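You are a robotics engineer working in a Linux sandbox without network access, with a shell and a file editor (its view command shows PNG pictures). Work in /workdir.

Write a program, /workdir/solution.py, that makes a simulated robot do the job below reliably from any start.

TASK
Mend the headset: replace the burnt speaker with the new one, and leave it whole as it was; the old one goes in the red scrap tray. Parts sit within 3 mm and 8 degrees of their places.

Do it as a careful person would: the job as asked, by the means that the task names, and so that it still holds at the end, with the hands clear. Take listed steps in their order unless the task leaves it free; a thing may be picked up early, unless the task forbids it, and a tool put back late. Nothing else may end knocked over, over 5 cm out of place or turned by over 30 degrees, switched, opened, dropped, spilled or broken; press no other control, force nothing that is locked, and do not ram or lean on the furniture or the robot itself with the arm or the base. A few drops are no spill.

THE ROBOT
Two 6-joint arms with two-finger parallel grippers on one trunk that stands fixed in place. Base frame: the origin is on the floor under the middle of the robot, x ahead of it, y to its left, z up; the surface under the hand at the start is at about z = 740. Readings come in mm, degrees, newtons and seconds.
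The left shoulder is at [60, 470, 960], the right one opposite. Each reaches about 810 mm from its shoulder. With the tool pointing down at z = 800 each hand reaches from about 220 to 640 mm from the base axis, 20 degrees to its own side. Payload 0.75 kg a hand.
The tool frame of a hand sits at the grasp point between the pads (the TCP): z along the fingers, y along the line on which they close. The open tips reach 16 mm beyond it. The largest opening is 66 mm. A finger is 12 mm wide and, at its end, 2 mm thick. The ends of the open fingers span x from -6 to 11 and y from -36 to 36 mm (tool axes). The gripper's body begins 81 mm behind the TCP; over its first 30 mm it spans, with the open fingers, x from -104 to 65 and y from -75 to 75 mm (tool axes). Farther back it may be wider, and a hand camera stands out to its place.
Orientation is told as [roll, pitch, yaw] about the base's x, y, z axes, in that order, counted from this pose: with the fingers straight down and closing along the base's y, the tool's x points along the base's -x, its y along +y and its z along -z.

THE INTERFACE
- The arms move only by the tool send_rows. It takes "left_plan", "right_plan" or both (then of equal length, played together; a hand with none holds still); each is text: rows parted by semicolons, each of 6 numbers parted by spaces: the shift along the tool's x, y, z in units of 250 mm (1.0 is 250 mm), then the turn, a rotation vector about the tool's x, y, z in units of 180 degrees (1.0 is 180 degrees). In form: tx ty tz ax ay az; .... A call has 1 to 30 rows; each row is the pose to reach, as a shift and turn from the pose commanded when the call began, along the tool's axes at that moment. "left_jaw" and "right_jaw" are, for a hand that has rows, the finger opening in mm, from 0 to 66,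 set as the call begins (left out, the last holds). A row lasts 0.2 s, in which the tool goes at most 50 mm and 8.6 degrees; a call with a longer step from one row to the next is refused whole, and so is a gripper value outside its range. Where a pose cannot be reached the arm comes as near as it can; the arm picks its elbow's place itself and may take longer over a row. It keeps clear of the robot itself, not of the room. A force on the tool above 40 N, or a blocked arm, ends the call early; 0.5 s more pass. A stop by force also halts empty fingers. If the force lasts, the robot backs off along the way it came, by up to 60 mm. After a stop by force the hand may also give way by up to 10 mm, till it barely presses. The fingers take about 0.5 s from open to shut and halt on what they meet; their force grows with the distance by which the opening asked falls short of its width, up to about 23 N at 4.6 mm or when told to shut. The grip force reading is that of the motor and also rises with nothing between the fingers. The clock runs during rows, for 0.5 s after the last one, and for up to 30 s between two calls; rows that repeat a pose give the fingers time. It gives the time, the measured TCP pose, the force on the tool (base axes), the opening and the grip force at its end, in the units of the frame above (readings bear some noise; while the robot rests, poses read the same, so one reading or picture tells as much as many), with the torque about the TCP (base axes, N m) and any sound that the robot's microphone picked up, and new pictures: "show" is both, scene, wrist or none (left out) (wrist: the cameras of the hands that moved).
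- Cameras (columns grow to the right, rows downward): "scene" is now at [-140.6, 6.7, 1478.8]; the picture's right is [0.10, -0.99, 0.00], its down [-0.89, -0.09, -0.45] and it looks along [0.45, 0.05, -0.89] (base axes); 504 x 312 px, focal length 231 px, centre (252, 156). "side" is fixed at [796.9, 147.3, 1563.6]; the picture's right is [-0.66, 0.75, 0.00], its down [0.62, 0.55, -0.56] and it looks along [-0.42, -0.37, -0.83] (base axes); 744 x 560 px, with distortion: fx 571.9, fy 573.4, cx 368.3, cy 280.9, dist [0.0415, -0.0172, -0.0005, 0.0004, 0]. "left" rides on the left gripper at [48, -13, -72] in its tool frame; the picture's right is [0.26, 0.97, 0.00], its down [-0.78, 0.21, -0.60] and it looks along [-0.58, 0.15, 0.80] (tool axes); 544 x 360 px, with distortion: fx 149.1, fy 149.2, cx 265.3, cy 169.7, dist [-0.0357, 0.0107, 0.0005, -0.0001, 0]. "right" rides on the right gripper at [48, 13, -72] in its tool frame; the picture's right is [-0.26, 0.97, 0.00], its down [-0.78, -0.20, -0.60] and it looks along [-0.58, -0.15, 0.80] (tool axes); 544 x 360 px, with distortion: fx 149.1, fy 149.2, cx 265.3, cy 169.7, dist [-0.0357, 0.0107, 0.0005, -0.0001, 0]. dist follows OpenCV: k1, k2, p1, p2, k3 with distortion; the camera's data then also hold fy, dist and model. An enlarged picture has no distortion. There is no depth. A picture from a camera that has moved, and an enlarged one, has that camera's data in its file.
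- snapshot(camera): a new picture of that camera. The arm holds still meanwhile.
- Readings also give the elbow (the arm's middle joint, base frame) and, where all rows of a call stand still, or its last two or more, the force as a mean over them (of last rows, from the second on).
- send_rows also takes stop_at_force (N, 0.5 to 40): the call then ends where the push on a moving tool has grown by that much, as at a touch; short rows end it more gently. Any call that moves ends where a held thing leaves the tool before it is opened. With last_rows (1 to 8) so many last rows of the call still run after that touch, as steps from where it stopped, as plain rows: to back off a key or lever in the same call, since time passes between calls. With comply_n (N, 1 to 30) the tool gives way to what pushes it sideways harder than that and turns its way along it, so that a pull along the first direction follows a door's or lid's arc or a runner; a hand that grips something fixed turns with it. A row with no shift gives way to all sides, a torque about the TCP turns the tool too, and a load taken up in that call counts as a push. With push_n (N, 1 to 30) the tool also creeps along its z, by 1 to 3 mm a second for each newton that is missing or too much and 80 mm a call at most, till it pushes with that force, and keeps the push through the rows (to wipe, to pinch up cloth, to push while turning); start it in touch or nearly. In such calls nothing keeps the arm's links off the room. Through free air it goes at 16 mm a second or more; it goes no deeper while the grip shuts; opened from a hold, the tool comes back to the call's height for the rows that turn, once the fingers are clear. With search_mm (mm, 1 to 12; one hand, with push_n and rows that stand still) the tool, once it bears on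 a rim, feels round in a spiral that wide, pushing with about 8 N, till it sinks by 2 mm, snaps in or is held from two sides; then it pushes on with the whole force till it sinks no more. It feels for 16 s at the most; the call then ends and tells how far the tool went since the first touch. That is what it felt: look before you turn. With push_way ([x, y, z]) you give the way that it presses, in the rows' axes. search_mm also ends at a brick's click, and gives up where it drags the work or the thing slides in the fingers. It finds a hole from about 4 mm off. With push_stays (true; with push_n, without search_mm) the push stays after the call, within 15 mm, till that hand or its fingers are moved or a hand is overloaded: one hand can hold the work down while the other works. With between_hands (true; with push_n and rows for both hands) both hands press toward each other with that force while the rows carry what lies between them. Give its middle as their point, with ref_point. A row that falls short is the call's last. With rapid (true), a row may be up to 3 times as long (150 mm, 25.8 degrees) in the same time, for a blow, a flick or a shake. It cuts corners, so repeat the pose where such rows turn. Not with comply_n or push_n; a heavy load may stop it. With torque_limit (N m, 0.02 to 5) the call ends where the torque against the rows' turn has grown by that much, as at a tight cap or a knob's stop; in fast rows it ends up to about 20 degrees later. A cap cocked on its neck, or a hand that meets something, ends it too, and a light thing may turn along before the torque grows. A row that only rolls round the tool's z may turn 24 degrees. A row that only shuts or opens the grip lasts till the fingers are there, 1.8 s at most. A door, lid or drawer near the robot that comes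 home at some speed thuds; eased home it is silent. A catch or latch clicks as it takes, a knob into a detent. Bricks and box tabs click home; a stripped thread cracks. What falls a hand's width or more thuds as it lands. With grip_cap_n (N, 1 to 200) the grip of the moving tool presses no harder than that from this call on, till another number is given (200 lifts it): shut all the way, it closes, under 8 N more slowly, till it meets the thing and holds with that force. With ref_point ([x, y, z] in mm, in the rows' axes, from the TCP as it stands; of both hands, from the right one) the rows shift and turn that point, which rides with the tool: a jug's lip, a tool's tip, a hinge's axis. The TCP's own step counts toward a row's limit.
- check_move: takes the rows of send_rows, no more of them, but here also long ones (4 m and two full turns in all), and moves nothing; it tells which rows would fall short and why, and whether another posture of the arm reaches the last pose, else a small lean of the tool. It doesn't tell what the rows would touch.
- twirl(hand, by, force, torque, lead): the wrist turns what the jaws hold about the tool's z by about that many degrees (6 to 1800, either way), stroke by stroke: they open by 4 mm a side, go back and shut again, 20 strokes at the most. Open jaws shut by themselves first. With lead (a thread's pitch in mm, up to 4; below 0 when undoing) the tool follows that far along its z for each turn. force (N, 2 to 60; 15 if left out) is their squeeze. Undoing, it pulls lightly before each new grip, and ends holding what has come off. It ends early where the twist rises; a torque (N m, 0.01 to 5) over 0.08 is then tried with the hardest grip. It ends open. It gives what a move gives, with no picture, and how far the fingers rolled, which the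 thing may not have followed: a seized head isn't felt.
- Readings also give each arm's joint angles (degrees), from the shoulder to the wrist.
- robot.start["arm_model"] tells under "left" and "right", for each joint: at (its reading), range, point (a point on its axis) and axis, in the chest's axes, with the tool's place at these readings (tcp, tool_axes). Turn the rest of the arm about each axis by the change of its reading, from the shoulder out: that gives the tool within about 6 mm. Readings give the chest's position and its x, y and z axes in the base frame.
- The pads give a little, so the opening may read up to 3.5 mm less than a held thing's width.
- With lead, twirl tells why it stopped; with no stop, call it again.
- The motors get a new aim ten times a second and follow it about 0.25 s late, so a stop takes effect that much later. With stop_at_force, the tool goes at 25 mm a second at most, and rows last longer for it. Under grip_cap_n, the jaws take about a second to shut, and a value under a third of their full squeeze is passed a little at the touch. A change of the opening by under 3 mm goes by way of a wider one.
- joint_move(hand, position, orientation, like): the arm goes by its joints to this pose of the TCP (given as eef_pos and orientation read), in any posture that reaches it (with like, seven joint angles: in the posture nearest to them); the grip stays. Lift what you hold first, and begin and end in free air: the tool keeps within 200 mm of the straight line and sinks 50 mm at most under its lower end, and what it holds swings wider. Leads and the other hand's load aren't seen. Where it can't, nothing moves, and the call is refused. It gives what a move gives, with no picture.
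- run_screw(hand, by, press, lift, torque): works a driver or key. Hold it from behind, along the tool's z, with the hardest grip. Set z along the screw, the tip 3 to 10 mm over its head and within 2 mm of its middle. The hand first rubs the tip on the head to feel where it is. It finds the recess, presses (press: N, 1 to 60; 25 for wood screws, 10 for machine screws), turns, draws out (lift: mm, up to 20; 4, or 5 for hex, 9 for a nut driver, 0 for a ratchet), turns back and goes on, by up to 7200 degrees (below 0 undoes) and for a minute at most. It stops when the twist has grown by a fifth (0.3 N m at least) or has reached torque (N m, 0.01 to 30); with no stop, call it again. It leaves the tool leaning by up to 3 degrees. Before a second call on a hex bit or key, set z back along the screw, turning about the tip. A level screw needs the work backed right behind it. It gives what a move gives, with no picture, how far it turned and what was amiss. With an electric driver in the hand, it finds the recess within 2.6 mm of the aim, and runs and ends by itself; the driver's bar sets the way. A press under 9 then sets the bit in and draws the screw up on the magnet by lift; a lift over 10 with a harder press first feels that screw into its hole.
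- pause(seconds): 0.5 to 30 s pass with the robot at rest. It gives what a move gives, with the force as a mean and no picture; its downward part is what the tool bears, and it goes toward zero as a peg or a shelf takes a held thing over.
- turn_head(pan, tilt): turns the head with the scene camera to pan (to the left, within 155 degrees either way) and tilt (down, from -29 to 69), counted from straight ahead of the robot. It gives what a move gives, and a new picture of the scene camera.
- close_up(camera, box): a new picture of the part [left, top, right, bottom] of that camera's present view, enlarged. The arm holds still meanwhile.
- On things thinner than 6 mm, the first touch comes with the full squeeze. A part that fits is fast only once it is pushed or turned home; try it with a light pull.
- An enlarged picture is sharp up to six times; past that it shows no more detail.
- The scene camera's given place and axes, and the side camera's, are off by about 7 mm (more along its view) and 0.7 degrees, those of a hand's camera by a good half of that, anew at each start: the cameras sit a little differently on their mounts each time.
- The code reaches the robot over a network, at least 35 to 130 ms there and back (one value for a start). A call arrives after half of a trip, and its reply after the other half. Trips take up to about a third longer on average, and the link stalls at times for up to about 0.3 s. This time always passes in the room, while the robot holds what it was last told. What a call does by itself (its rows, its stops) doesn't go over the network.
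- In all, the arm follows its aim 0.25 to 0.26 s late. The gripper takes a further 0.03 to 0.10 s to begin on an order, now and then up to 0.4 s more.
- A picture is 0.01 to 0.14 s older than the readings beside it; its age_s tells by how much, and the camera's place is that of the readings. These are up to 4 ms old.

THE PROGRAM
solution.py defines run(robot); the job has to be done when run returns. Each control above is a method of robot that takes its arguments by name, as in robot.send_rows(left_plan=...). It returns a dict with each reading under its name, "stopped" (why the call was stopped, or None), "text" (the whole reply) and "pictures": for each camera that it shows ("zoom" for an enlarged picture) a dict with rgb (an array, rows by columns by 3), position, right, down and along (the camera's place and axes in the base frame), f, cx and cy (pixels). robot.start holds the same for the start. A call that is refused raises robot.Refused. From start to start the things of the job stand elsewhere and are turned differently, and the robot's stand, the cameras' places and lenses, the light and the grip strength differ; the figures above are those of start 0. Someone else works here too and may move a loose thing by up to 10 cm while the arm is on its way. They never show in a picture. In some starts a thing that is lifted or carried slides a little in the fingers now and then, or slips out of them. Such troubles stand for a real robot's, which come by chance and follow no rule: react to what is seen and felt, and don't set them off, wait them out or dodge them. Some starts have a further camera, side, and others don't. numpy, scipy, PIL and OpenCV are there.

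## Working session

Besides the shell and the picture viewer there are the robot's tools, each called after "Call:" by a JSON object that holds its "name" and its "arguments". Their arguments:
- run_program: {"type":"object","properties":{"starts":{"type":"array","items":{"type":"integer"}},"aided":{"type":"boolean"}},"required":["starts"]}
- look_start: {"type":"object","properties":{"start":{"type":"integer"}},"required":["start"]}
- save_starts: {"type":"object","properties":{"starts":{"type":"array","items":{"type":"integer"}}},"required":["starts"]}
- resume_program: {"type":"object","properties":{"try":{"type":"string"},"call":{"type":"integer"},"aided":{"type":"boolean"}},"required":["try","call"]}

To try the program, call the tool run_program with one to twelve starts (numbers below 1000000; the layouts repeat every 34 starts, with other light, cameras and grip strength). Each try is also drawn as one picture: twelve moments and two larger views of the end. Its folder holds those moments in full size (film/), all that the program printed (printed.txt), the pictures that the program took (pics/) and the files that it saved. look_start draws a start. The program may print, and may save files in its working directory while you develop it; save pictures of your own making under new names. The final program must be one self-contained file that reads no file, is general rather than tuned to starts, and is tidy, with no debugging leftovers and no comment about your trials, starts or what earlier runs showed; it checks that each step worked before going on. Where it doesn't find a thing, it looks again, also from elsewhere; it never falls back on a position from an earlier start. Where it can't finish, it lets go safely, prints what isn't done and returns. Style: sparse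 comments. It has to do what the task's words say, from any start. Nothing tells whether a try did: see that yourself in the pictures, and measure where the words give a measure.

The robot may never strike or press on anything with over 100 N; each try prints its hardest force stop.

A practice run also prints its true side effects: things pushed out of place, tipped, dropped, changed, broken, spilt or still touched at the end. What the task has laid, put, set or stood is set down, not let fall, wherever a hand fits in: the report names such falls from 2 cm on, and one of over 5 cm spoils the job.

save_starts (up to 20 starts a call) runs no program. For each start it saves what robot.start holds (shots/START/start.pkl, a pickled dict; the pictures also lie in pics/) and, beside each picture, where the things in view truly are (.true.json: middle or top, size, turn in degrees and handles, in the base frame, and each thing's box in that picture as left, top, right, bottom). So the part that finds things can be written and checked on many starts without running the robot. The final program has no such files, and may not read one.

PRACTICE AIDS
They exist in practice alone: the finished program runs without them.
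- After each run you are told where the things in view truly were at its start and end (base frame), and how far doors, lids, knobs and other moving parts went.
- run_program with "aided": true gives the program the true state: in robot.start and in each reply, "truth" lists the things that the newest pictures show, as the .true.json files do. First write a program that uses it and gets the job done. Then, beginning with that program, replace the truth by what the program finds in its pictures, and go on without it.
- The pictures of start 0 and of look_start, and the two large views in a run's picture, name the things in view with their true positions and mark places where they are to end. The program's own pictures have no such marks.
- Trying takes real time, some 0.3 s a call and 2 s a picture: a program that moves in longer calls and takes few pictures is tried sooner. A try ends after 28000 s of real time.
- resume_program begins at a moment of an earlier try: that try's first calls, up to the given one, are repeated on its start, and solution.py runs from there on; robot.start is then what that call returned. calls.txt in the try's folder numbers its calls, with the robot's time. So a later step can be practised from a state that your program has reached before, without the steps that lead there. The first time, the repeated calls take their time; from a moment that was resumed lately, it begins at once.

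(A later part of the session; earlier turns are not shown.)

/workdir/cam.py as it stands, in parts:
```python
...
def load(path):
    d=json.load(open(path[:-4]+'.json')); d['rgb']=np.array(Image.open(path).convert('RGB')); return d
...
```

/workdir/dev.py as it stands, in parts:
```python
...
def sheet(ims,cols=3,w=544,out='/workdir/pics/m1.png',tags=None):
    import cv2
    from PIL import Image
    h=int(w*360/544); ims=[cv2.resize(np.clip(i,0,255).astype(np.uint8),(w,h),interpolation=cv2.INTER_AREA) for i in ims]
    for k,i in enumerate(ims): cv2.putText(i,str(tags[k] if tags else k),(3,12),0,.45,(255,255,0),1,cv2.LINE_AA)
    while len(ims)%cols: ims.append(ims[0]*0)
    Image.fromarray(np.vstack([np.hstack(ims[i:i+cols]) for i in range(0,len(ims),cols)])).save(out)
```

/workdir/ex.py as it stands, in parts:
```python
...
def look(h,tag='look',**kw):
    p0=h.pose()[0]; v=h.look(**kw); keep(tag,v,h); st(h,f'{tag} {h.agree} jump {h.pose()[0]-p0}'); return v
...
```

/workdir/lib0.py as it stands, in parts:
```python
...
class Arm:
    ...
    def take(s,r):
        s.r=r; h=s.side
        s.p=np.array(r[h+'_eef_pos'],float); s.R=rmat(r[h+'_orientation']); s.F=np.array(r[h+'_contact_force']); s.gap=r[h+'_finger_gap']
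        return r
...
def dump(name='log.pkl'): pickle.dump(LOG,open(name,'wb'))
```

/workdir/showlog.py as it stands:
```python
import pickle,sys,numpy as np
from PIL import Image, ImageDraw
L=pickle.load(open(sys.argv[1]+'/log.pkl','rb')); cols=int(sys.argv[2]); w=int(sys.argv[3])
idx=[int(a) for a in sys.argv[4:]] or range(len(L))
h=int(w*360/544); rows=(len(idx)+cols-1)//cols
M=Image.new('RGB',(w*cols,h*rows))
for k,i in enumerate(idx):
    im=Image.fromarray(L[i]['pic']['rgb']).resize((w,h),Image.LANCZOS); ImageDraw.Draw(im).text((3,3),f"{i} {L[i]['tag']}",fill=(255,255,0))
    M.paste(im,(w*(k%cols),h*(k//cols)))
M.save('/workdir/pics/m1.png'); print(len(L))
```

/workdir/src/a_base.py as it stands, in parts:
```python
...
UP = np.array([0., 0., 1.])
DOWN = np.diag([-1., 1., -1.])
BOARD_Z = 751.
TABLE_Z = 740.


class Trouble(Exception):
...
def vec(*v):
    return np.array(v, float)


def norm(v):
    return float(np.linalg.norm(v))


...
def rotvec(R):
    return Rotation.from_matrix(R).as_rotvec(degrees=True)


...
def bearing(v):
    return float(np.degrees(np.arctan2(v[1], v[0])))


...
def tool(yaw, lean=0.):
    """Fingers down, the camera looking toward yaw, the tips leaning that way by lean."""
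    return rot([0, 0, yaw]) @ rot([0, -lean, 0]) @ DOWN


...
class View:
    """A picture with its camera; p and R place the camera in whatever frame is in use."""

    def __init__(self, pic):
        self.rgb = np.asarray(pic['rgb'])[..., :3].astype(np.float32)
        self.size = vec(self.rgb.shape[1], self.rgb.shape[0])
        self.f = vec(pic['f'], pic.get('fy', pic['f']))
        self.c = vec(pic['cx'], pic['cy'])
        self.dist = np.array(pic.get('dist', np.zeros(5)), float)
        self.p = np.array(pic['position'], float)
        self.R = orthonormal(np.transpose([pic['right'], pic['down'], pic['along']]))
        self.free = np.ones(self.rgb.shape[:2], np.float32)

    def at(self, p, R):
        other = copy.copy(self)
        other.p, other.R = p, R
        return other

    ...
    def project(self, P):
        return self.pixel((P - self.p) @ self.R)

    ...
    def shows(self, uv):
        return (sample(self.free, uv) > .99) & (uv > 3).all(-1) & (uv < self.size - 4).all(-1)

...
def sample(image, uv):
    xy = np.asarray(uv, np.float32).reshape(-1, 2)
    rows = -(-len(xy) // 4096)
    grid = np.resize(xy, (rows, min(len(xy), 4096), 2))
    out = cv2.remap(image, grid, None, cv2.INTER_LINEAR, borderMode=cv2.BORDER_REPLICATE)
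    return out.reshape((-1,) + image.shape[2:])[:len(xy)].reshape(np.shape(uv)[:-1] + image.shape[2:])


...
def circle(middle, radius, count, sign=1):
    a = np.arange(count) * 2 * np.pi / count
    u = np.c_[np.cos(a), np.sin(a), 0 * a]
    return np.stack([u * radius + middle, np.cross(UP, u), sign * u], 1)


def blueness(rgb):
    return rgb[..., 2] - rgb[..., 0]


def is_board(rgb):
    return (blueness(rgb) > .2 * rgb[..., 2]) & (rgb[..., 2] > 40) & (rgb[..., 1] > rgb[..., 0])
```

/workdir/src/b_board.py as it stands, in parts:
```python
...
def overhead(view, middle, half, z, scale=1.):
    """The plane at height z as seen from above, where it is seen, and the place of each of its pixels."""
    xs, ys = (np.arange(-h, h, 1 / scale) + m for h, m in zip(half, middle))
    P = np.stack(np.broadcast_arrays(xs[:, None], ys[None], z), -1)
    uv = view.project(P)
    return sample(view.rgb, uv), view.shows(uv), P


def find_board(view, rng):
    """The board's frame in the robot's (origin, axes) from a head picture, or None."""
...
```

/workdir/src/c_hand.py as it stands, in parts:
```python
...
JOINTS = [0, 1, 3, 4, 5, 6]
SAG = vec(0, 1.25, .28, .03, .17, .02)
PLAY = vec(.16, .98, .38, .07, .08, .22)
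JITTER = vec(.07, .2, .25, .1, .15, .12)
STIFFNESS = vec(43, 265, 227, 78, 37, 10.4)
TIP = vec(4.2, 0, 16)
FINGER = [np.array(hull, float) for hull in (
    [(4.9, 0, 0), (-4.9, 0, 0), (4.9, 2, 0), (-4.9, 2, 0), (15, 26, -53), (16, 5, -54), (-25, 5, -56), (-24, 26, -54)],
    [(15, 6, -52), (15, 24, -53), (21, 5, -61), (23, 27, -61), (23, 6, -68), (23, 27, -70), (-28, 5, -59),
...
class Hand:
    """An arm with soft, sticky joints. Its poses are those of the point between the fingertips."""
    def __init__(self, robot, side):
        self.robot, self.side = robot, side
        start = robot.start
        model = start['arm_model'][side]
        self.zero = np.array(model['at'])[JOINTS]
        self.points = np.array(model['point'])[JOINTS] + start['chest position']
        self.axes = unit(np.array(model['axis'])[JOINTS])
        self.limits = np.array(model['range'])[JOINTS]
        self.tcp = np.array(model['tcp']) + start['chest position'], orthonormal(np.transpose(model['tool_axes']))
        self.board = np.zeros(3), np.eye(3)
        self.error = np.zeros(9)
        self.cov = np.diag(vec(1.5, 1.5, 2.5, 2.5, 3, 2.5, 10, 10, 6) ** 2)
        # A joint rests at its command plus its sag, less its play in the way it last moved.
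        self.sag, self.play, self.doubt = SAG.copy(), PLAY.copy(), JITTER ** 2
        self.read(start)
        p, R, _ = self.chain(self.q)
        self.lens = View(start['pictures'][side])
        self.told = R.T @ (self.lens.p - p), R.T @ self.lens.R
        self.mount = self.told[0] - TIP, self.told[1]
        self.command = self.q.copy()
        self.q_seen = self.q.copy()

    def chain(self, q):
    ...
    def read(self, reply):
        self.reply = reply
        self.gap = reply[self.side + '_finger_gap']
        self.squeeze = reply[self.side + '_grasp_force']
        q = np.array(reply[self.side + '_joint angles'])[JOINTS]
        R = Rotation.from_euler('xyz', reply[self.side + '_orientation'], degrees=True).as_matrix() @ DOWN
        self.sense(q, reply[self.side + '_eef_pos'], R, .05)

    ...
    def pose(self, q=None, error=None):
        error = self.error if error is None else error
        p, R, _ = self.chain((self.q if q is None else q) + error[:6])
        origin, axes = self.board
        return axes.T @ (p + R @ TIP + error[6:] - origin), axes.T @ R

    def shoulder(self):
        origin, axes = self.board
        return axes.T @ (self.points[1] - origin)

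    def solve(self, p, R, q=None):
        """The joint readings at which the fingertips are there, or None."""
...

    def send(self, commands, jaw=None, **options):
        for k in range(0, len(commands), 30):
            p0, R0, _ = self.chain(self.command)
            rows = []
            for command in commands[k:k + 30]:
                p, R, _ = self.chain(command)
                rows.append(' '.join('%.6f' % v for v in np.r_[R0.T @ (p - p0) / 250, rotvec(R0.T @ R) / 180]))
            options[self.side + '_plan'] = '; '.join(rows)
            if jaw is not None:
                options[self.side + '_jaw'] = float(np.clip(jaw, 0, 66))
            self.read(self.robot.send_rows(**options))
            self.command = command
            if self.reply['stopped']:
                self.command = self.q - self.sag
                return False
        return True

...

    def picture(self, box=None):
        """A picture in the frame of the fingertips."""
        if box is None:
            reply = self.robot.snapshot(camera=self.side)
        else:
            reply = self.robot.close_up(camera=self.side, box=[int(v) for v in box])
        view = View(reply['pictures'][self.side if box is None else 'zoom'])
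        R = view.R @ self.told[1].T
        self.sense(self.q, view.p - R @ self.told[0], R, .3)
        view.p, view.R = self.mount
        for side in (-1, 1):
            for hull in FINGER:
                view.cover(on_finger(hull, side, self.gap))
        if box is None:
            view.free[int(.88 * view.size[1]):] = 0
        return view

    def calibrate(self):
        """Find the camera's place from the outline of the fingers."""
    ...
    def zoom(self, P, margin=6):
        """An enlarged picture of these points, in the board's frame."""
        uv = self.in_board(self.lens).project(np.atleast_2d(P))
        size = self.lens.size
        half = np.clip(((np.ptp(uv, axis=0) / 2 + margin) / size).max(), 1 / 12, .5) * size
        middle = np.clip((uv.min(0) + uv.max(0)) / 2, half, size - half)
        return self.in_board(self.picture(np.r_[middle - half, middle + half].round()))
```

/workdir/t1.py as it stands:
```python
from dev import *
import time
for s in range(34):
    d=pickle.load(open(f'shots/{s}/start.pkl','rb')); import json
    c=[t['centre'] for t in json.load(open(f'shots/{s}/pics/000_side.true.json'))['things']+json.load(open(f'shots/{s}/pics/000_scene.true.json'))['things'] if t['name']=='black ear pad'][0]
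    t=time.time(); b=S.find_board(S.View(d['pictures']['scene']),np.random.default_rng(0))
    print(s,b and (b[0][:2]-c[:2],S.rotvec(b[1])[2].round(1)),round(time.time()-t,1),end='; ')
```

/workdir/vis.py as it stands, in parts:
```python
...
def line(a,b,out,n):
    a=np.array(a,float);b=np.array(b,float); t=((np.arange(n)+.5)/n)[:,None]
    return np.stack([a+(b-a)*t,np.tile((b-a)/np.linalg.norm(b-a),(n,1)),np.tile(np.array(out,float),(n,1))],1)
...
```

```bash
cd /workdir
python3 - <<'E'
from dev import *
from S import *
ims=[];tags=[]
for s in range(34):
    st0=pickle.load(open(f'shots/{s}/start.pkl','rb'))
    import json,glob
    out=[]
    for cam in ('scene','left','right'):
        v=View(st0['pictures'][cam])
        T=json.load(open(glob.glob(f'shots/{s}/pics/*scene.true.json')[0]))
        T=T if isinstance(T,list) else T.get('things',T)
        C=[np.array(t['centre'])*[1,1,0] for t in T if t['name']=='black ear pad'][0]
        P=C+np.array([[x,y,751] for x in range(-90,160,10) for y in range(-290,260,10)])
        uv=v.project(P); ok=v.shows(uv); c=np.median(sample(v.rgb,uv[ok]),0) if ok.sum()>50 else np.zeros(3)
        out.append(c)
        if cam=='scene':
            rgb,seen,_=overhead(v,(C[0]-20,C[1]-20),(230,345),751,.7); ims.append(rgb[::-1,::-1]); tags.append(s)
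    print(s,*[('%3d %.2f %.2f |'%(c[2],c[0]/max(c[2],1),c[1]/max(c[2],1))) for c in out])
sheet(ims,6,300,tags=tags)
E
```

```text
0 126 0.62 0.86 | 117 0.62 0.85 | 123 0.72 0.90 |
1 152 0.58 0.84 | 172 0.57 0.83 | 158 0.60 0.87 |
2 124 0.60 0.88 | 125 0.60 0.88 | 100 0.62 0.87 |
3 141 0.62 0.87 |  98 0.61 0.88 | 135 0.59 0.86 |
4 130 0.63 0.86 | 130 0.62 0.86 | 131 0.60 0.86 |
5 116 0.70 0.89 | 110 0.64 0.90 |  95 0.76 0.92 |
6 174 0.59 0.85 | 163 0.58 0.85 | 192 0.60 0.84 |
7 137 0.52 0.81 | 141 0.57 0.85 | 106 0.73 0.91 |
8 134 0.61 0.84 | 135 0.63 0.86 | 148 0.61 0.85 |
9 120 0.61 0.86 | 144 0.56 0.83 | 113 0.62 0.86 |
10 169 0.53 0.81 | 164 0.54 0.84 | 159 0.58 0.85 |
11 127 0.54 0.80 | 134 0.48 0.77 | 128 0.54 0.81 |
12 181 0.58 0.83 | 185 0.57 0.84 | 148 0.67 0.87 |
13 142 0.57 0.85 | 136 0.58 0.86 | 124 0.60 0.85 |
14 138 0.59 0.84 | 112 0.61 0.86 | 137 0.62 0.86 |
15 148 0.57 0.83 | 151 0.55 0.82 | 149 0.57 0.82 |
16 119 0.67 0.88 | 103 0.67 0.88 | 118 0.73 0.91 |
17 166 0.57 0.84 | 151 0.56 0.85 | 145 0.60 0.85 |
18 127 0.65 0.89 | 128 0.60 0.86 | 136 0.70 0.90 |
19 184 0.56 0.85 | 160 0.61 0.86 | 156 0.65 0.90 |
20 175 0.54 0.82 | 156 0.56 0.83 | 150 0.59 0.84 |
21 145 0.61 0.87 | 142 0.59 0.85 | 141 0.61 0.85 |
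22 143 0.58 0.84 | 120 0.62 0.86 | 129 0.60 0.85 |
23 132 0.58 0.85 | 146 0.55 0.83 | 127 0.59 0.85 |
24 159 0.55 0.85 | 148 0.60 0.86 | 158 0.61 0.89 |
25 165 0.57 0.84 | 162 0.58 0.85 | 140 0.68 0.86 |
26 135 0.67 0.90 | 141 0.65 0.88 | 118 0.66 0.90 |
27 111 0.57 0.82 |  85 0.65 0.85 | 121 0.57 0.82 |
28 137 0.59 0.86 | 136 0.59 0.85 | 105 0.63 0.85 |
29 127 0.66 0.91 | 112 0.64 0.87 | 129 0.65 0.88 |
30 134 0.55 0.84 | 145 0.60 0.86 | 132 0.59 0.84 |
31 153 0.62 0.89 | 160 0.59 0.85 | 145 0.60 0.87 |
32 135 0.65 0.87 | 105 0.61 0.86 | 131 0.60 0.85 |
33 150 0.58 0.84 | 153 0.61 0.87 | 134 0.62 0.86 |
```

View /workdir/pics/m1.png

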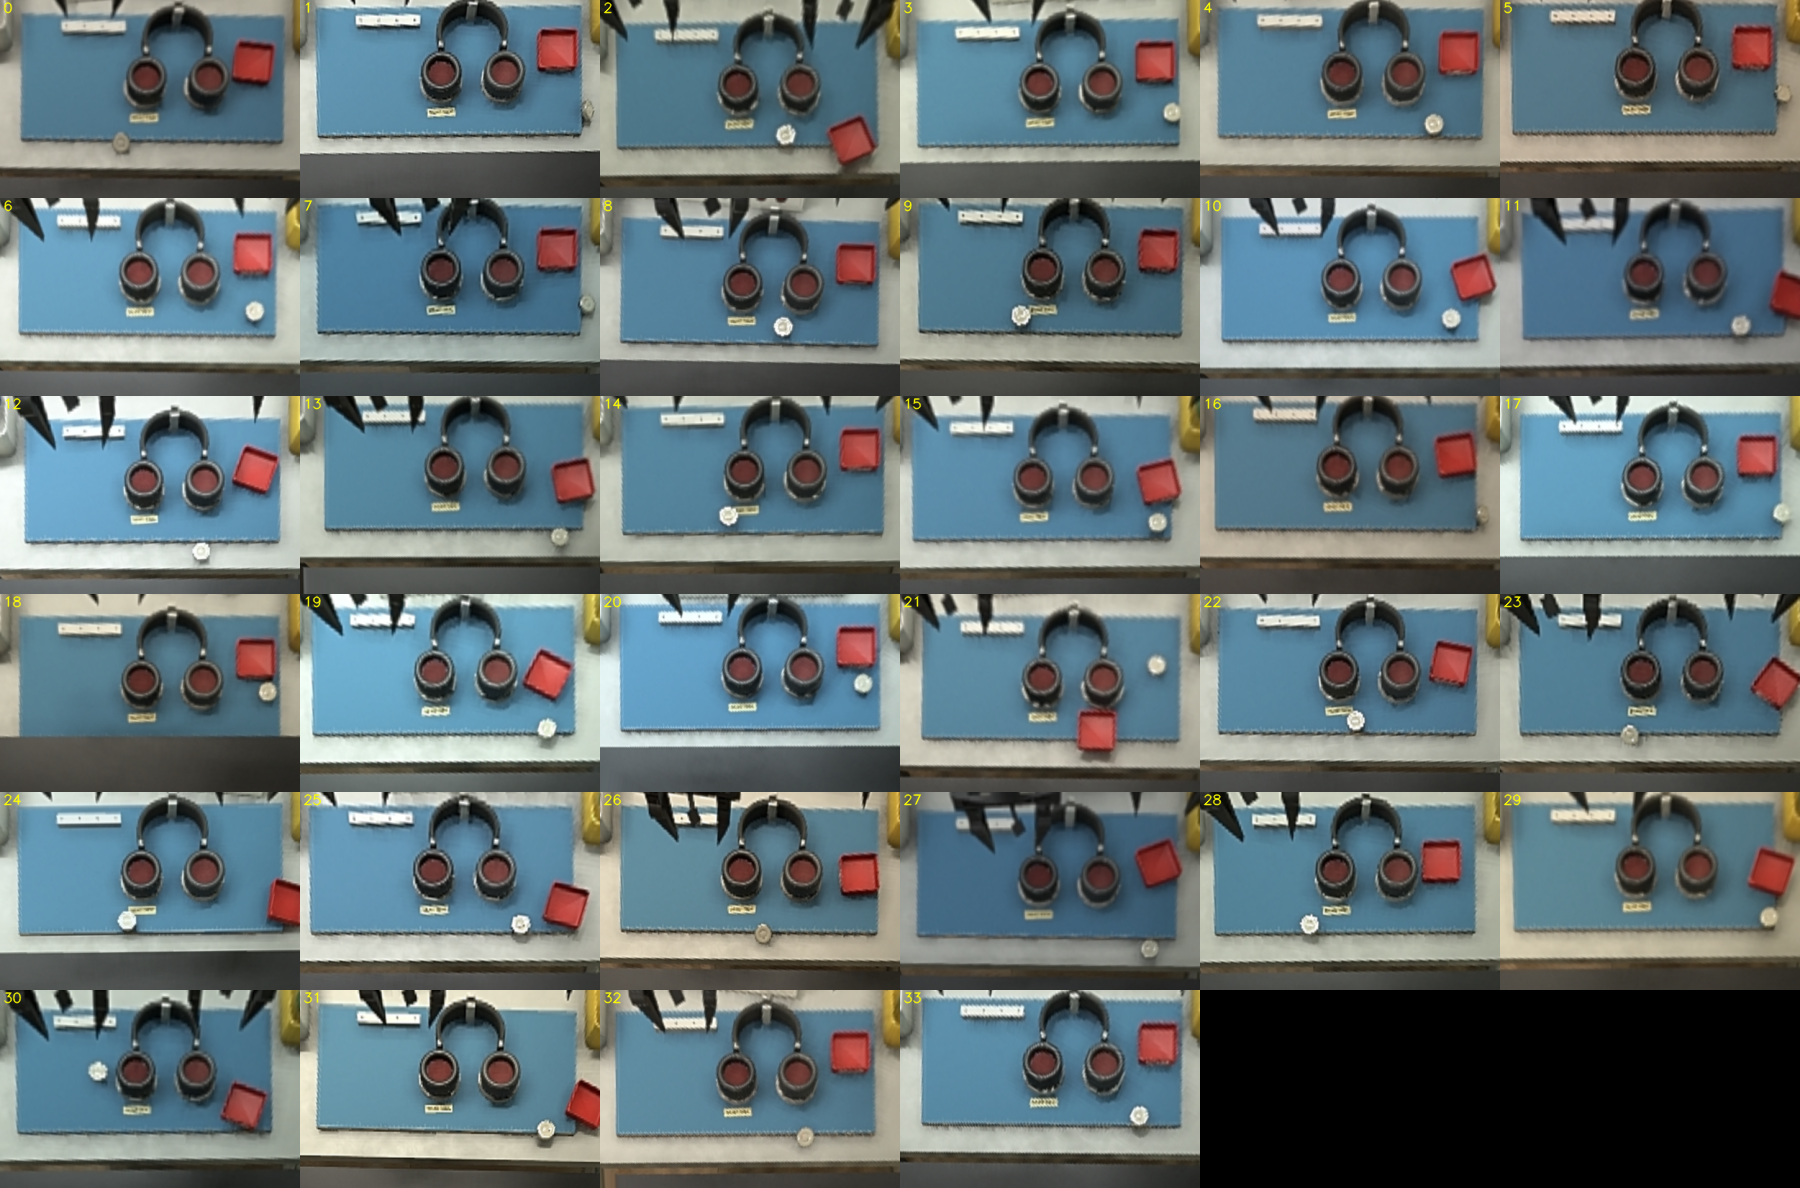

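```bash
cd /workdir && mkdir -p old && cp -r src old/src_rows && mv an*.py cam.py kin.py lib0.py vis.py showlog.py t1.py ex.py old/ && python3 - <<'E'
import re
s=open('src/c_hand.py').read()
a=s.index("    def send(self"); b=s.index("    def picture(self")
new='''    def stretch(self, p, R):
        """How far the wrist is from the shoulder when the fingertips are there."""
        return norm(p - R[:, 2] * WRIST - self.shoulder())

    def drive(self, command):
        p, R, _ = self.chain(command)
        angles = Rotation.from_matrix(R @ DOWN).as_euler('xyz', degrees=True)
        try:
            reply = self.robot.joint_move(hand=self.side, position=p.tolist(), orientation=angles.tolist(),
                                          like=np.insert(command, 2, 0).tolist())
        except self.robot.Refused:
            p0, R0, _ = self.chain(self.command)
            row = np.r_[R0.T @ (p - p0) / 250, rotvec(R0.T @ R) / 180]
            count = int(max(norm(row[:3]) / .1, norm(row[3:]) / .04)) + 1
            if count > 30:
                raise Trouble('the %s arm finds no way' % self.side)
            reply = self.rows(np.outer(np.arange(1, count + 1) / count, row))
        self.read(reply)
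        self.command = self.q - self.sag if reply['stopped'] else command

    def rows(self, rows, **options):
        options[self.side + '_plan'] = '; '.join(' '.join('%.6f' % v for v in row) for row in rows)
        return self.robot.send_rows(**options)

    def grip(self, gap, force=None, rows=4):
        options = {self.side + '_jaw': float(np.clip(gap, 0, 66))}
        if force:
            options['grip_cap_n'] = force
        self.read(self.rows(np.zeros((rows, 6)), **options))
        self.jaw = gap

    def go(self, p, R, force=None, straight=False):
        """Move the fingertips there, leading each joint by its lag.

        With a force (on the fingertips, upward) the joints' yield to it is made up for; without, the lag is learnt.
        A straight move first takes up the joints' play.
        """
        q = self.solve(p, R)
        if q is None:
            raise Trouble('the %s arm cannot reach %s' % (self.side, p.round()))
        start = self.q
        way = np.sign(q - start) * (abs(q - start) > STILL)
        lead = way * self.play - self.sag
        if force:
            J = self.chain(q + self.error[:6])[2]
            lead = lead - J[2] * force * np.degrees(1) ** 2 / 1000 / STIFFNESS
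        if straight and abs(start + lead - self.command)[:3].max() > .6:
            self.drive(start + lead - .2 * way * self.play)
        self.drive(q + lead)
        if force is None and not self.reply['stopped']:
            miss = (self.q - q).clip(-.6, .6)
            miss = miss * ((way * (self.q - start) > .03) | (way * miss < 0))
            self.sag = self.sag + .6 * miss
            self.play = np.clip(self.play - .1 * way * miss, .5 * PLAY, 1.8 * PLAY)
        return self.pose()[0] - p

'''
s=s[:a]+new+s[b:]
s=s.replace("JITTER = vec(.07, .2, .25, .1, .15, .12)\n","STILL = vec(.02, .03, .04, .05, .04, .1)\n")
s=s.replace("SAG = vec(0, 1.25, .28, .03, .17, .02)","SAG = vec(0, 1.25, .4, 0, .15, 0)")
s=s.replace("TIP = vec(4.2, 0, 16)\n","TIP = vec(4.2, 0, 16)\nWRIST = 216.\n")
s=s.replace("self.sag, self.play, self.doubt = SAG.copy(), PLAY.copy(), JITTER ** 2\n        self.read(start)","self.sag, self.play = SAG, PLAY\n        self.heard = ''\n        self.read(start)\n        self.jaw = self.gap")
s=s.replace("        self.squeeze = reply[self.side + '_grasp_force']\n","        self.heard += ' '.join(line for line in reply.get('text', '').split('\\n') if line.startswith('heard'))\n")
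s=s.replace("""        view = View(reply['pictures'][self.side if box is None else 'zoom'])
""","""        view = View(reply['pictures'][self.side]) if box is None else View(reply['pictures']['zoom'], self.gain)
        self.gain = view.gain
""")
s=s.replace("        self.mount = self.told[0] - TIP, self.told[1]\n","        self.mount, self.gain = (self.told[0] - TIP, self.told[1]), self.lens.gain\n")
open('src/c_hand.py','w').write(s)
s=open('src/a_base.py').read()
s=s.replace("""    def __init__(self, pic):
        self.rgb = np.asarray(pic['rgb'])[..., :3].astype(np.float32)
""","""    def __init__(self, pic, gain=None):
        rgb = np.asarray(pic['rgb'])[..., :3].astype(np.float32)
        if gain is None:
            board = rgb[is_board(rgb)]
            gain = BOARD_RGB / np.median(board, 0) if len(board) > 2000 else np.ones(3)
        self.gain, self.rgb = gain, rgb * np.float32(gain)
""")
s=s.replace("TABLE_Z = 740.\n","TABLE_Z = 740.\nBOARD_RGB = np.array([90., 129., 150.])\n")
s=s.replace("(blueness(rgb) > .2 * rgb[..., 2])","(blueness(rgb) > .22 * rgb[..., 2])")
open('src/a_base.py','w').write(s)
E
cat > dev.py <<'E'
"""dev helpers: exec the src parts into one namespace, log pictures, checkpoint."""
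import glob,pickle,sys,types,os
import numpy as np
np.set_printoptions(precision=2,suppress=True,linewidth=220)
S=types.ModuleType('S'); sys.modules['S']=S
for f in sorted(glob.glob('/workdir/src/*.py')): exec(compile(open(f).read(),f,'exec'),S.__dict__)
def log(*a):
    with open('dev.txt','a') as f: print(*a,file=f)
def F(v,n=1): return '['+' '.join('%.*f'%(n,a) for a in v)+']'
def st(h,tag=''):
    p,R=h.pose(); r=h.reply
    extra=' | '.join(l for l in r['text'].split('\n') if not l.startswith(('left','right','time','chest','head')))
    log(f"{r['time']:.1f}",h.side[0],tag,F(p),'off',F(h.q-h.command),'F',F(r[h.side+'_contact_force'],0),'gap',h.gap,r['stopped'] or '',extra)
def keep(tag,view,h=None,**kw):
    v=S.copy.copy(view); v.rgb=np.round(v.rgb/v.gain).astype(np.uint8); v.free=np.packbits(v.free>.5,axis=1); v.packed=True
    d=dict(tag=tag,view=v,**kw)
    if h is not None: d.update(pose=h.pose(),q=h.q.copy(),gap=h.gap,side=h.side,error=h.error.copy(),mount=h.mount,time=h.reply['time'])
    with open('views.pkl','ab') as f: pickle.dump(d,f)
    return view
def views(run,want=None):
    out=[]
    if not run.startswith('runs'): run=glob.glob('/workdir/runs/%s*'%run)[0]
    with open(run+'/views.pkl','rb') as f:
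        k=-1
        while True:
            try: d=pickle.load(f)
            except EOFError: return out
            k+=1; d['k']=k
            if want and not want(d): continue
            v=d['view']
            if getattr(v,'packed',False): v.free=np.unpackbits(v.free,axis=1)[:,:v.rgb.shape[1]]
            if not hasattr(v,'gain'): v.gain=np.array([.85,.8,.8])
            v.rgb=v.rgb.astype(np.float32)*np.float32(v.gain); v.free=v.free.astype(np.float32); out.append(d)
class P(pickle.Pickler):
    def persistent_id(s,o): return 'robot' if o is s.robot else None
def save(name,obj,robot,t=None):
    with open(name+'.ckpt','wb') as f: p=P(f); p.robot=robot; p.dump(obj)
    log('CHECKPOINT',name,t)
def restore(path,robot):
    u=pickle.Unpickler(open('/workdir/runs/'+path+'.ckpt','rb')); u.persistent_load=lambda i:robot
    return u.load()
def draw(im,uv,col=(255,0,255),r=14):
    import cv2
    for u,v in np.reshape(uv,(-1,2)):
        if abs(u)<1e4 and abs(v)<1e4: cv2.circle(im,(int(u*16),int(v*16)),r,col,-1,cv2.LINE_AA,4)
def sheet(ims,cols=3,w=544,out='/workdir/pics/m1.png',tags=None):
    import cv2
    from PIL import Image
    h=int(w*360/544); ims=[cv2.resize(np.clip(i,0,255).astype(np.uint8),(w,h),interpolation=cv2.INTER_AREA) for i in ims]
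    for k,i in enumerate(ims): cv2.putText(i,str(tags[k] if tags else k),(3,12),0,.45,(255,255,0),1,cv2.LINE_AA)
    while len(ims)%cols: ims.append(ims[0]*0)
    Image.fromarray(np.vstack([np.hstack(ims[i:i+cols]) for i in range(0,len(ims),cols)])).save(out)
E
cat > solution.py <<'E'
import sys,time; sys.path.insert(0,'/workdir')
from dev import *
from S import *
def run(robot):
    log('real',time.time())
    L,R=Hand(robot,'left'),Hand(robot,'right')
    T0={t['name']:t for t in robot.start['truth']}; C=np.array(T0['black ear pad']['centre'])*[1,1,0]
    def tru(r): return {t['name']:(np.array(t['centre'])-C,t.get('tilt'),t.get('yaw')) for t in r['truth'] if 'centre' in t}
    for h,s in ((L,1),(R,-1)): h.go(vec(300,s*430,930),tool(-s*15))
    r=robot.turn_head(pan=0,tilt=60); v=View(r['pictures']['scene'])
    o,A,vb=find_board(v,np.random.default_rng(0)); keep('head',vb,truth=tru(r))
    for y in (-190,130):
        uv=vb.project(vec(-10,y,751)); half=v.size/2/3.6
        r=robot.close_up(camera='scene',box=[int(a) for a in np.r_[uv-half,uv+half]]); z=View(r['pictures']['zoom'],v.gain)
        keep('headzoom',z.at(vb.p,vb.R@v.R.T@z.R),truth=tru(r))
    for h in (L,R): h.board=(o,A)
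    P=np.array(T0['new speaker']['centre'])-C; Q=np.array(T0['red scrap tray']['centre'])-C if 'red scrap tray' in T0 else None
    for name,P in (('speaker',P),('tray',Q)):
        if P is None: continue
        h=min((L,R),key=lambda h:norm(h.shoulder()-P))
        if not hasattr(h,'done'): log('calib',h.calibrate(),h.mount[0]); h.done=1; h.grip(60)
        d=P-h.shoulder(); lean=max(0,np.degrees(np.arcsin((norm(d[:2])-555)/216).clip(-1,1))) if norm(d[:2])>555 else 0; T=tool(bearing(d),lean)
        for z in (860,815,795):
            e=h.go(P*(1,1,0)+UP*z,T); st(h,'go %s'%F(e))
            if z!=815:
                keep('look',h.look(),h); log(h.agree)
        w=h.zoom(circle(P,32 if name=='speaker' else 70,12)[:,0]); t=tru(robot.snapshot(camera=h.side)); keep(name,w,h,truth=t); log(t.get('new speaker'),t.get('red scrap tray'))
        h.go(P*(1,1,0)+UP*860,T); s=1 if h is L else -1
        h.go(A.T@(vec(300,s*430,930)-o),A.T@tool(-s*15))
    log('real',time.time())
E
```

```text
(no output)
```

Call:
{"name": "run_program", "arguments": {"starts": [0,1,5,12,13,23,27,22], "aided": true}}

```text
start 0: the program ran to its end; ended at 29 s after 30 calls; force stops 0; side effects: none; picture: runs/036_start0/film.png
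truly, at the start (base frame, mm): new speaker middle [298.0, -28.0, 753.0], turned -30.0 degrees; red dust screen middle [423.0, -80.0, 777.0], turned -90.0 degrees; black ear pad middle [423.0, -80.0, 780.0], turned -90.0 degrees; scrap top [477.0, -321.0, 755.0], turned -6.0 degrees; blue project board middle [452.0, -98.0, 765.0], turned -90.0 degrees; black headset middle [482.0, -149.0, 772.0], turned -90.0 degrees; red scrap tray middle [477.0, -321.0, 760.0], turned -6.0 degrees; headset leaflet middle [744.0, -74.0, 873.0], turned -85.0 degrees
truly, at the end (base frame, mm): new speaker middle [298.0, -28.0, 753.0], turned -30.0 degrees; red dust screen middle [423.0, -80.0, 777.0], turned -90.0 degrees; black ear pad middle [423.0, -80.0, 780.0], turned -90.0 degrees; scrap top [477.0, -321.0, 755.0], turned -6.0 degrees; red scrap tray middle [477.0, -321.0, 760.0], turned -6.0 degrees; black headset middle [482.0, -149.0, 772.0], turned -90.0 degrees; blue t-shirt middle [619.0, 364.0, 773.0]; green t-shirt middle [619.0, -572.0, 773.0]; cream basket middle [632.0, 370.0, 770.0], turned -90.0 degrees; yellow basket middle [632.0, -566.0, 770.0], turned -90.0 degrees; blue project board middle [452.0, -98.0, 765.0], turned -90.0 degrees

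start 1: the program ran to its end; ended at 28 s after 30 calls; force stops 0; side effects: none; picture: runs/036_start1/film.png
truly, at the start (base frame, mm): new speaker middle [307.0, -356.0, 753.0], turned -93.0 degrees; red dust screen middle [373.0, -30.0, 777.0], turned -90.0 degrees; black ear pad middle [373.0, -30.0, 780.0], turned -90.0 degrees; scrap top [437.0, -288.0, 755.0], turned -90.0 degrees; red scrap tray middle [437.0, -288.0, 760.0], turned -90.0 degrees; blue project board middle [402.0, -48.0, 765.0], turned -90.0 degrees; black headset middle [432.0, -99.0, 772.0], turned -90.0 degrees; green t-shirt middle [569.0, -522.0, 773.0]
truly, at the end (base frame, mm): new speaker middle [307.0, -356.0, 753.0], turned -93.0 degrees; red dust screen middle [373.0, -30.0, 777.0], turned -90.0 degrees; black ear pad middle [373.0, -30.0, 780.0], turned -90.0 degrees; scrap top [437.0, -288.0, 755.0], turned -90.0 degrees; red scrap tray middle [437.0, -288.0, 760.0], turned -90.0 degrees; blue t-shirt middle [569.0, 414.0, 773.0]; green t-shirt middle [569.0, -522.0, 773.0]; cream basket middle [582.0, 420.0, 770.0], turned -90.0 degrees; yellow basket middle [582.0, -516.0, 770.0], turned -90.0 degrees; black headset middle [432.0, -99.0, 772.0], turned -90.0 degrees; blue project board middle [402.0, -48.0, 765.0], turned -90.0 degrees

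start 5: the program ran to its end; ended at 32 s after 30 calls; force stops 0; side effects: none; picture: runs/036_start5/film.png
truly, at the start (base frame, mm): new speaker middle [393.0, -309.0, 749.0], turned 56.0 degrees; red dust screen middle [423.0, 20.0, 777.0], turned -90.0 degrees; black ear pad middle [423.0, 20.0, 780.0], turned -90.0 degrees; scrap top [487.0, -238.0, 755.0], turned -90.0 degrees; blue project board middle [452.0, 2.0, 765.0], turned -90.0 degrees; black headset middle [482.0, -49.0, 772.0], turned -90.0 degrees; red scrap tray middle [487.0, -238.0, 760.0], turned -90.0 degrees; headset leaflet middle [734.0, -15.0, 873.0], turned -92.0 degrees
truly, at the end (base frame, mm): new speaker middle [393.0, -309.0, 749.0], turned 56.0 degrees; red dust screen middle [423.0, 20.0, 777.0], turned -90.0 degrees; black ear pad middle [423.0, 20.0, 780.0], turned -90.0 degrees; scrap top [487.0, -238.0, 755.0], turned -90.0 degrees; red scrap tray middle [487.0, -238.0, 760.0], turned -90.0 degrees; blue t-shirt middle [619.0, 464.0, 773.0]; green t-shirt middle [620.0, -472.0, 773.0]; cream basket middle [632.0, 470.0, 770.0], turned -90.0 degrees; yellow basket middle [632.0, -466.0, 770.0], turned -90.0 degrees; black headset middle [482.0, -49.0, 772.0], turned -90.0 degrees

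start 12: the program ran to its end; ended at 29 s after 30 calls; force stops 0; side effects: none; picture: runs/036_start12/film.png
truly, at the start (base frame, mm): new speaker middle [281.0, -114.0, 747.0], turned 9.0 degrees; red dust screen middle [423.0, 20.0, 777.0], turned -90.0 degrees; black ear pad middle [423.0, 20.0, 780.0], turned -90.0 degrees; scrap top [465.0, -235.0, 755.0], turned 160.0 degrees; red scrap tray middle [465.0, -235.0, 760.0], turned 160.0 degrees; black headset middle [482.0, -49.0, 772.0], turned -90.0 degrees; blue project board middle [452.0, 2.0, 765.0], turned -90.0 degrees
truly, at the end (base frame, mm): new speaker middle [281.0, -114.0, 747.0], turned 9.0 degrees; red dust screen middle [423.0, 20.0, 777.0], turned -90.0 degrees; black ear pad middle [423.0, 20.0, 780.0], turned -90.0 degrees; scrap top [465.0, -235.0, 755.0], turned 160.0 degrees; red scrap tray middle [465.0, -235.0, 760.0], turned 160.0 degrees; blue t-shirt middle [619.0, 464.0, 773.0]; green t-shirt middle [619.0, -472.0, 773.0]; cream basket middle [632.0, 470.0, 770.0], turned -90.0 degrees; yellow basket middle [632.0, -466.0, 770.0], turned -90.0 degrees; black headset middle [482.0, -49.0, 772.0], turned -90.0 degrees

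start 13: the program ran to its end; ended at 30 s after 30 calls; force stops 0; side effects: none; picture: runs/036_start13/film.png
truly, at the start (base frame, mm): new speaker middle [286.0, -243.0, 747.0], turned -14.0 degrees; red dust screen middle [423.0, 20.0, 777.0], turned -90.0 degrees; black ear pad middle [423.0, 20.0, 780.0], turned -90.0 degrees; scrap top [409.0, -270.0, 755.0], turned -79.0 degrees; red scrap tray middle [409.0, -270.0, 760.0], turned -79.0 degrees; black headset middle [482.0, -49.0, 772.0], turned -90.0 degrees; green t-shirt middle [619.0, -472.0, 773.0]; yellow basket middle [632.0, -466.0, 770.0], turned -90.0 degrees; blue project board middle [452.0, 2.0, 765.0], turned -90.0 degrees
truly, at the end (base frame, mm): new speaker middle [286.0, -243.0, 747.0], turned -14.0 degrees; red dust screen middle [423.0, 20.0, 777.0], turned -90.0 degrees; black ear pad middle [423.0, 20.0, 780.0], turned -90.0 degrees; scrap top [409.0, -270.0, 755.0], turned -79.0 degrees; red scrap tray middle [409.0, -270.0, 760.0], turned -79.0 degrees; blue t-shirt middle [619.0, 464.0, 773.0]; green t-shirt middle [619.0, -472.0, 773.0]; cream basket middle [632.0, 470.0, 770.0], turned -90.0 degrees; yellow basket middle [632.0, -466.0, 770.0], turned -90.0 degrees; black headset middle [482.0, -49.0, 772.0], turned -90.0 degrees

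start 23: the program ran to its end; ended at 38 s after 37 calls; force stops 0; side effects: none; picture: runs/036_start23/film.png
truly, at the start (base frame, mm): new speaker middle [300.0, 47.0, 754.0], turned -161.0 degrees; red dust screen middle [423.0, 20.0, 777.0], turned -90.0 degrees; black ear pad middle [423.0, 20.0, 780.0], turned -90.0 degrees; scrap top [414.0, -285.0, 755.0], turned -127.0 degrees; black headset middle [482.0, -49.0, 772.0], turned -90.0 degrees; red scrap tray middle [414.0, -285.0, 760.0], turned -127.0 degrees; blue project board middle [452.0, 2.0, 765.0], turned -90.0 degrees; green t-shirt middle [619.0, -472.0, 773.0]; yellow basket middle [632.0, -466.0, 770.0], turned -90.0 degrees
truly, at the end (base frame, mm): new speaker middle [300.0, 47.0, 754.0], turned -161.0 degrees; red dust screen middle [423.0, 20.0, 777.0], turned -90.0 degrees; black ear pad middle [423.0, 20.0, 780.0], turned -90.0 degrees; scrap top [414.0, -285.0, 755.0], turned -127.0 degrees; red scrap tray middle [414.0, -285.0, 760.0], turned -127.0 degrees; green t-shirt middle [619.0, -472.0, 773.0]; blue t-shirt middle [619.0, 464.0, 773.0]; yellow basket middle [632.0, -466.0, 770.0], turned -90.0 degrees; cream basket middle [632.0, 470.0, 770.0], turned -90.0 degrees; black headset middle [482.0, -49.0, 772.0], turned -90.0 degrees

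start 27: the program ran to its end; ended at 29 s after 30 calls; force stops 0; side effects: none; picture: runs/036_start27/film.png
truly, at the start (base frame, mm): new speaker middle [281.0, -236.0, 747.0], turned 175.0 degrees; red dust screen middle [423.0, 20.0, 777.0], turned -90.0 degrees; black ear pad middle [423.0, 20.0, 780.0], turned -90.0 degrees; scrap top [471.0, -250.0, 755.0], turned 21.0 degrees; blue project board middle [452.0, 2.0, 765.0], turned -90.0 degrees; black headset middle [482.0, -49.0, 772.0], turned -90.0 degrees; red scrap tray middle [471.0, -250.0, 760.0], turned 21.0 degrees; headset leaflet middle [750.0, -35.0, 873.0], turned -87.0 degrees
truly, at the end (base frame, mm): new speaker middle [281.0, -236.0, 747.0], turned 175.0 degrees; red dust screen middle [423.0, 20.0, 777.0], turned -90.0 degrees; black ear pad middle [423.0, 20.0, 780.0], turned -90.0 degrees; scrap top [471.0, -250.0, 755.0], turned 21.0 degrees; red scrap tray middle [471.0, -250.0, 760.0], turned 21.0 degrees; green t-shirt middle [620.0, -472.0, 773.0]; blue t-shirt middle [619.0, 464.0, 773.0]; yellow basket middle [632.0, -466.0, 770.0], turned -90.0 degrees; cream basket middle [632.0, 470.0, 770.0], turned -90.0 degrees; black headset middle [482.0, -49.0, 772.0], turned -90.0 degrees

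start 22: the program crashed; ended at 5 s after 3 calls; force stops 0; side effects: none; picture: runs/036_start22/film.png
truly, at the start (base frame, mm): new speaker middle [327.0, -18.0, 758.0], turned 77.0 degrees; red dust screen middle [423.0, 20.0, 777.0], turned -90.0 degrees; black ear pad middle [423.0, 20.0, 780.0], turned -90.0 degrees; scrap top [460.0, -233.0, 755.0], turned -101.0 degrees; blue project board middle [452.0, 2.0, 765.0], turned -90.0 degrees; black headset middle [482.0, -49.0, 772.0], turned -90.0 degrees; red scrap tray middle [460.0, -233.0, 760.0], turned -101.0 degrees
truly, at the end (base frame, mm): new speaker middle [327.0, -18.0, 758.0], turned 77.0 degrees; red dust screen middle [423.0, 20.0, 777.0], turned -90.0 degrees; black ear pad middle [423.0, 20.0, 780.0], turned -90.0 degrees; scrap top [460.0, -233.0, 755.0], turned -101.0 degrees; red scrap tray middle [460.0, -233.0, 760.0], turned -101.0 degrees; blue t-shirt middle [619.0, 464.0, 773.0]; green t-shirt middle [619.0, -472.0, 773.0]; cream basket middle [632.0, 470.0, 770.0], turned -90.0 degrees; yellow basket middle [632.0, -466.0, 770.0], turned -90.0 degrees; black headset middle [482.0, -49.0, 772.0], turned -90.0 degrees
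Traceback (most recent call last):
  File "solution.py", line 11, in run
    o,A,vb=find_board(v,np.random.default_rng(0)); keep('head',vb,truth=tru(r))
    ^^^^^^
TypeError: cannot unpack non-iterable NoneType object
```

```bash
cd /workdir; for d in $(ls -d runs/* | tail -8); do echo $d; cat $d/dev.txt | cut -c1-150 | grep -v " go "; done; grep " go " $d/dev.txt
```

```text
runs/036_start0
real 1797906984.3632464
calib True [ 47.28  12.44 -89.47]
(171, 207)
(153, 173)
(array([-125.,   52.,  753.]), 37, -30.0) (array([  54., -241.,  760.]), 0, -6.0)
(56, 56)
(48, 48)
(array([-125.,   52.,  753.]), 37, -30.0) (array([  54., -241.,  760.]), 0, -6.0)
real 1797907025.6400201
runs/036_start1
real 1797906985.0519931
calib True [ 45.62   9.67 -87.51]
(177, 184)
(114, 125)
(array([ -66., -326.,  753.]), 39, -93.0) (array([  64., -258.,  760.]), 0, -90.0)
(58, 59)
(47, 47)
(array([ -66., -326.,  753.]), 39, -93.0) (array([  64., -258.,  760.]), 0, -90.0)
real 1797907024.4484825
runs/036_start12
real 1797907006.7204165
calib True [ 40.98   8.27 -84.76]
(286, 350)
(212, 295)
(array([-142., -134.,  747.]), 0, 9.0) (array([  42., -255.,  760.]), 0, 160.0)
(84, 96)
(49, 56)
(array([-142., -134.,  747.]), 0, 9.0) (array([  42., -255.,  760.]), 0, 160.0)
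real 1797907046.218333
runs/036_start13
real 1797907008.173386
calib True [ 45.59  14.66 -90.52]
(94, 198)
(100, 198)
(array([-137., -263.,  747.]), 0, -14.0) (array([ -14., -290.,  760.]), 0, -79.0)
(143, 166)
(70, 94)
(array([-137., -263.,  747.]), 0, -14.0) (array([ -14., -290.,  760.]), 0, -79.0)
real 1797907047.8469884
runs/036_start22
real 1797907008.9698749
runs/036_start23
real 1797906984.2437904
calib True [ 40.03  -9.44 -80.55]
(227, 293)
(157, 216)
(array([-123.,   27.,  754.]), 43, -161.0) (array([  -9., -305.,  760.]), 0, -127.0)
calib True [ 41.8   15.52 -81.22]
(94, 169)
(58, 80)
(array([-123.,   27.,  754.]), 43, -161.0) (array([  -9., -305.,  760.]), 0, -127.0)
real 1797907035.453241
runs/036_start27
real 1797907008.5718246
calib True [ 50.93  12.58 -91.47]
(178, 248)
(127, 220)
(array([-142., -256.,  747.]), 0, 175.0) (array([  48., -270.,  760.]), 0, 21.0)
(71, 86)
(40, 50)
(array([-142., -256.,  747.]), 0, 175.0) (array([  48., -270.,  760.]), 0, 21.0)
real 1797907047.6343737
runs/036_start5
real 1797906984.3667982
calib True [ 42.33  12.21 -86.2 ]
(160, 166)
(96, 102)
(array([ -30., -329.,  749.]), 15, 56.0) (array([  64., -258.,  760.]), 0, -90.0)
(60, 62)
(49, 49)
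(array([ -30., -329.,  749.]), 15, 56.0) (array([  64., -258.,  760.]), 0, -90.0)
real 1797907026.845432
16.3 r go [-1.5 0.5 -1.8] [-31.5 -328.5 858.2] off [-0.2 0.1 1.0 0.1 0.1 -0.4] F [-2 -1 -0] gap 59.9  
18.6 r go [0.2 0.9 -0.4] [-29.8 -328.1 814.6] off [-0.1 0.3 -0.2 0.1 0.5 0.1] F [1 1 1] gap 59.9  
19.5 r go [0.3 -0.4 -0.0] [-29.7 -329.4 795.0] off [0.2 0.2 -0.1 -0.0 0.3 -0.1] F [-0 -0 1] gap 59.9  
25.5 r go [-1.6 -1.0 -5.6] [62.4 -259.0 854.4] off [-0.1 0.3 0.9 0.0 -0.1 -0.3] F [-3 -2 -0] gap 59.9  
27.5 r go [0.1 -0.8 -1.3] [64.1 -258.8 813.7] off [-0.0 0.4 -0.2 -0.1 0.4 -0.0] F [1 1 2] gap 59.9  
28.4 r go [-0.4 -0.8 0.0] [63.6 -258.8 795.0] off [-0.1 0.3 -0.2 -0.0 0.5 -0.1] F [0 -0 1] gap 59.9  
```

```bash
cd /workdir
python3 - <<'E'
from dev import *
ims=[];tags=[]
for s in (0,1,5,12,13,23,27):
    V=views(f'runs/036_start{s}')
    P=V[0]['truth']['new speaker'][0]
    hz=[d for d in V if d['tag']=='headzoom' and d['view'].shows(d['view'].project(P[None]))[0]][0]
    ims+=[hz['view'].rgb]+[d['view'].rgb for d in V if d['tag']=='speaker']; tags+=[s,s]
ims+=[d['view'].rgb for d in V if d['tag']=='tray']+[views('runs/036_start22')[0]['view'].rgb if 0 else ims[0]*0]; tags+=['t','']
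sheet(ims,4,450,tags=tags)
E
```

```text
(no output)
```

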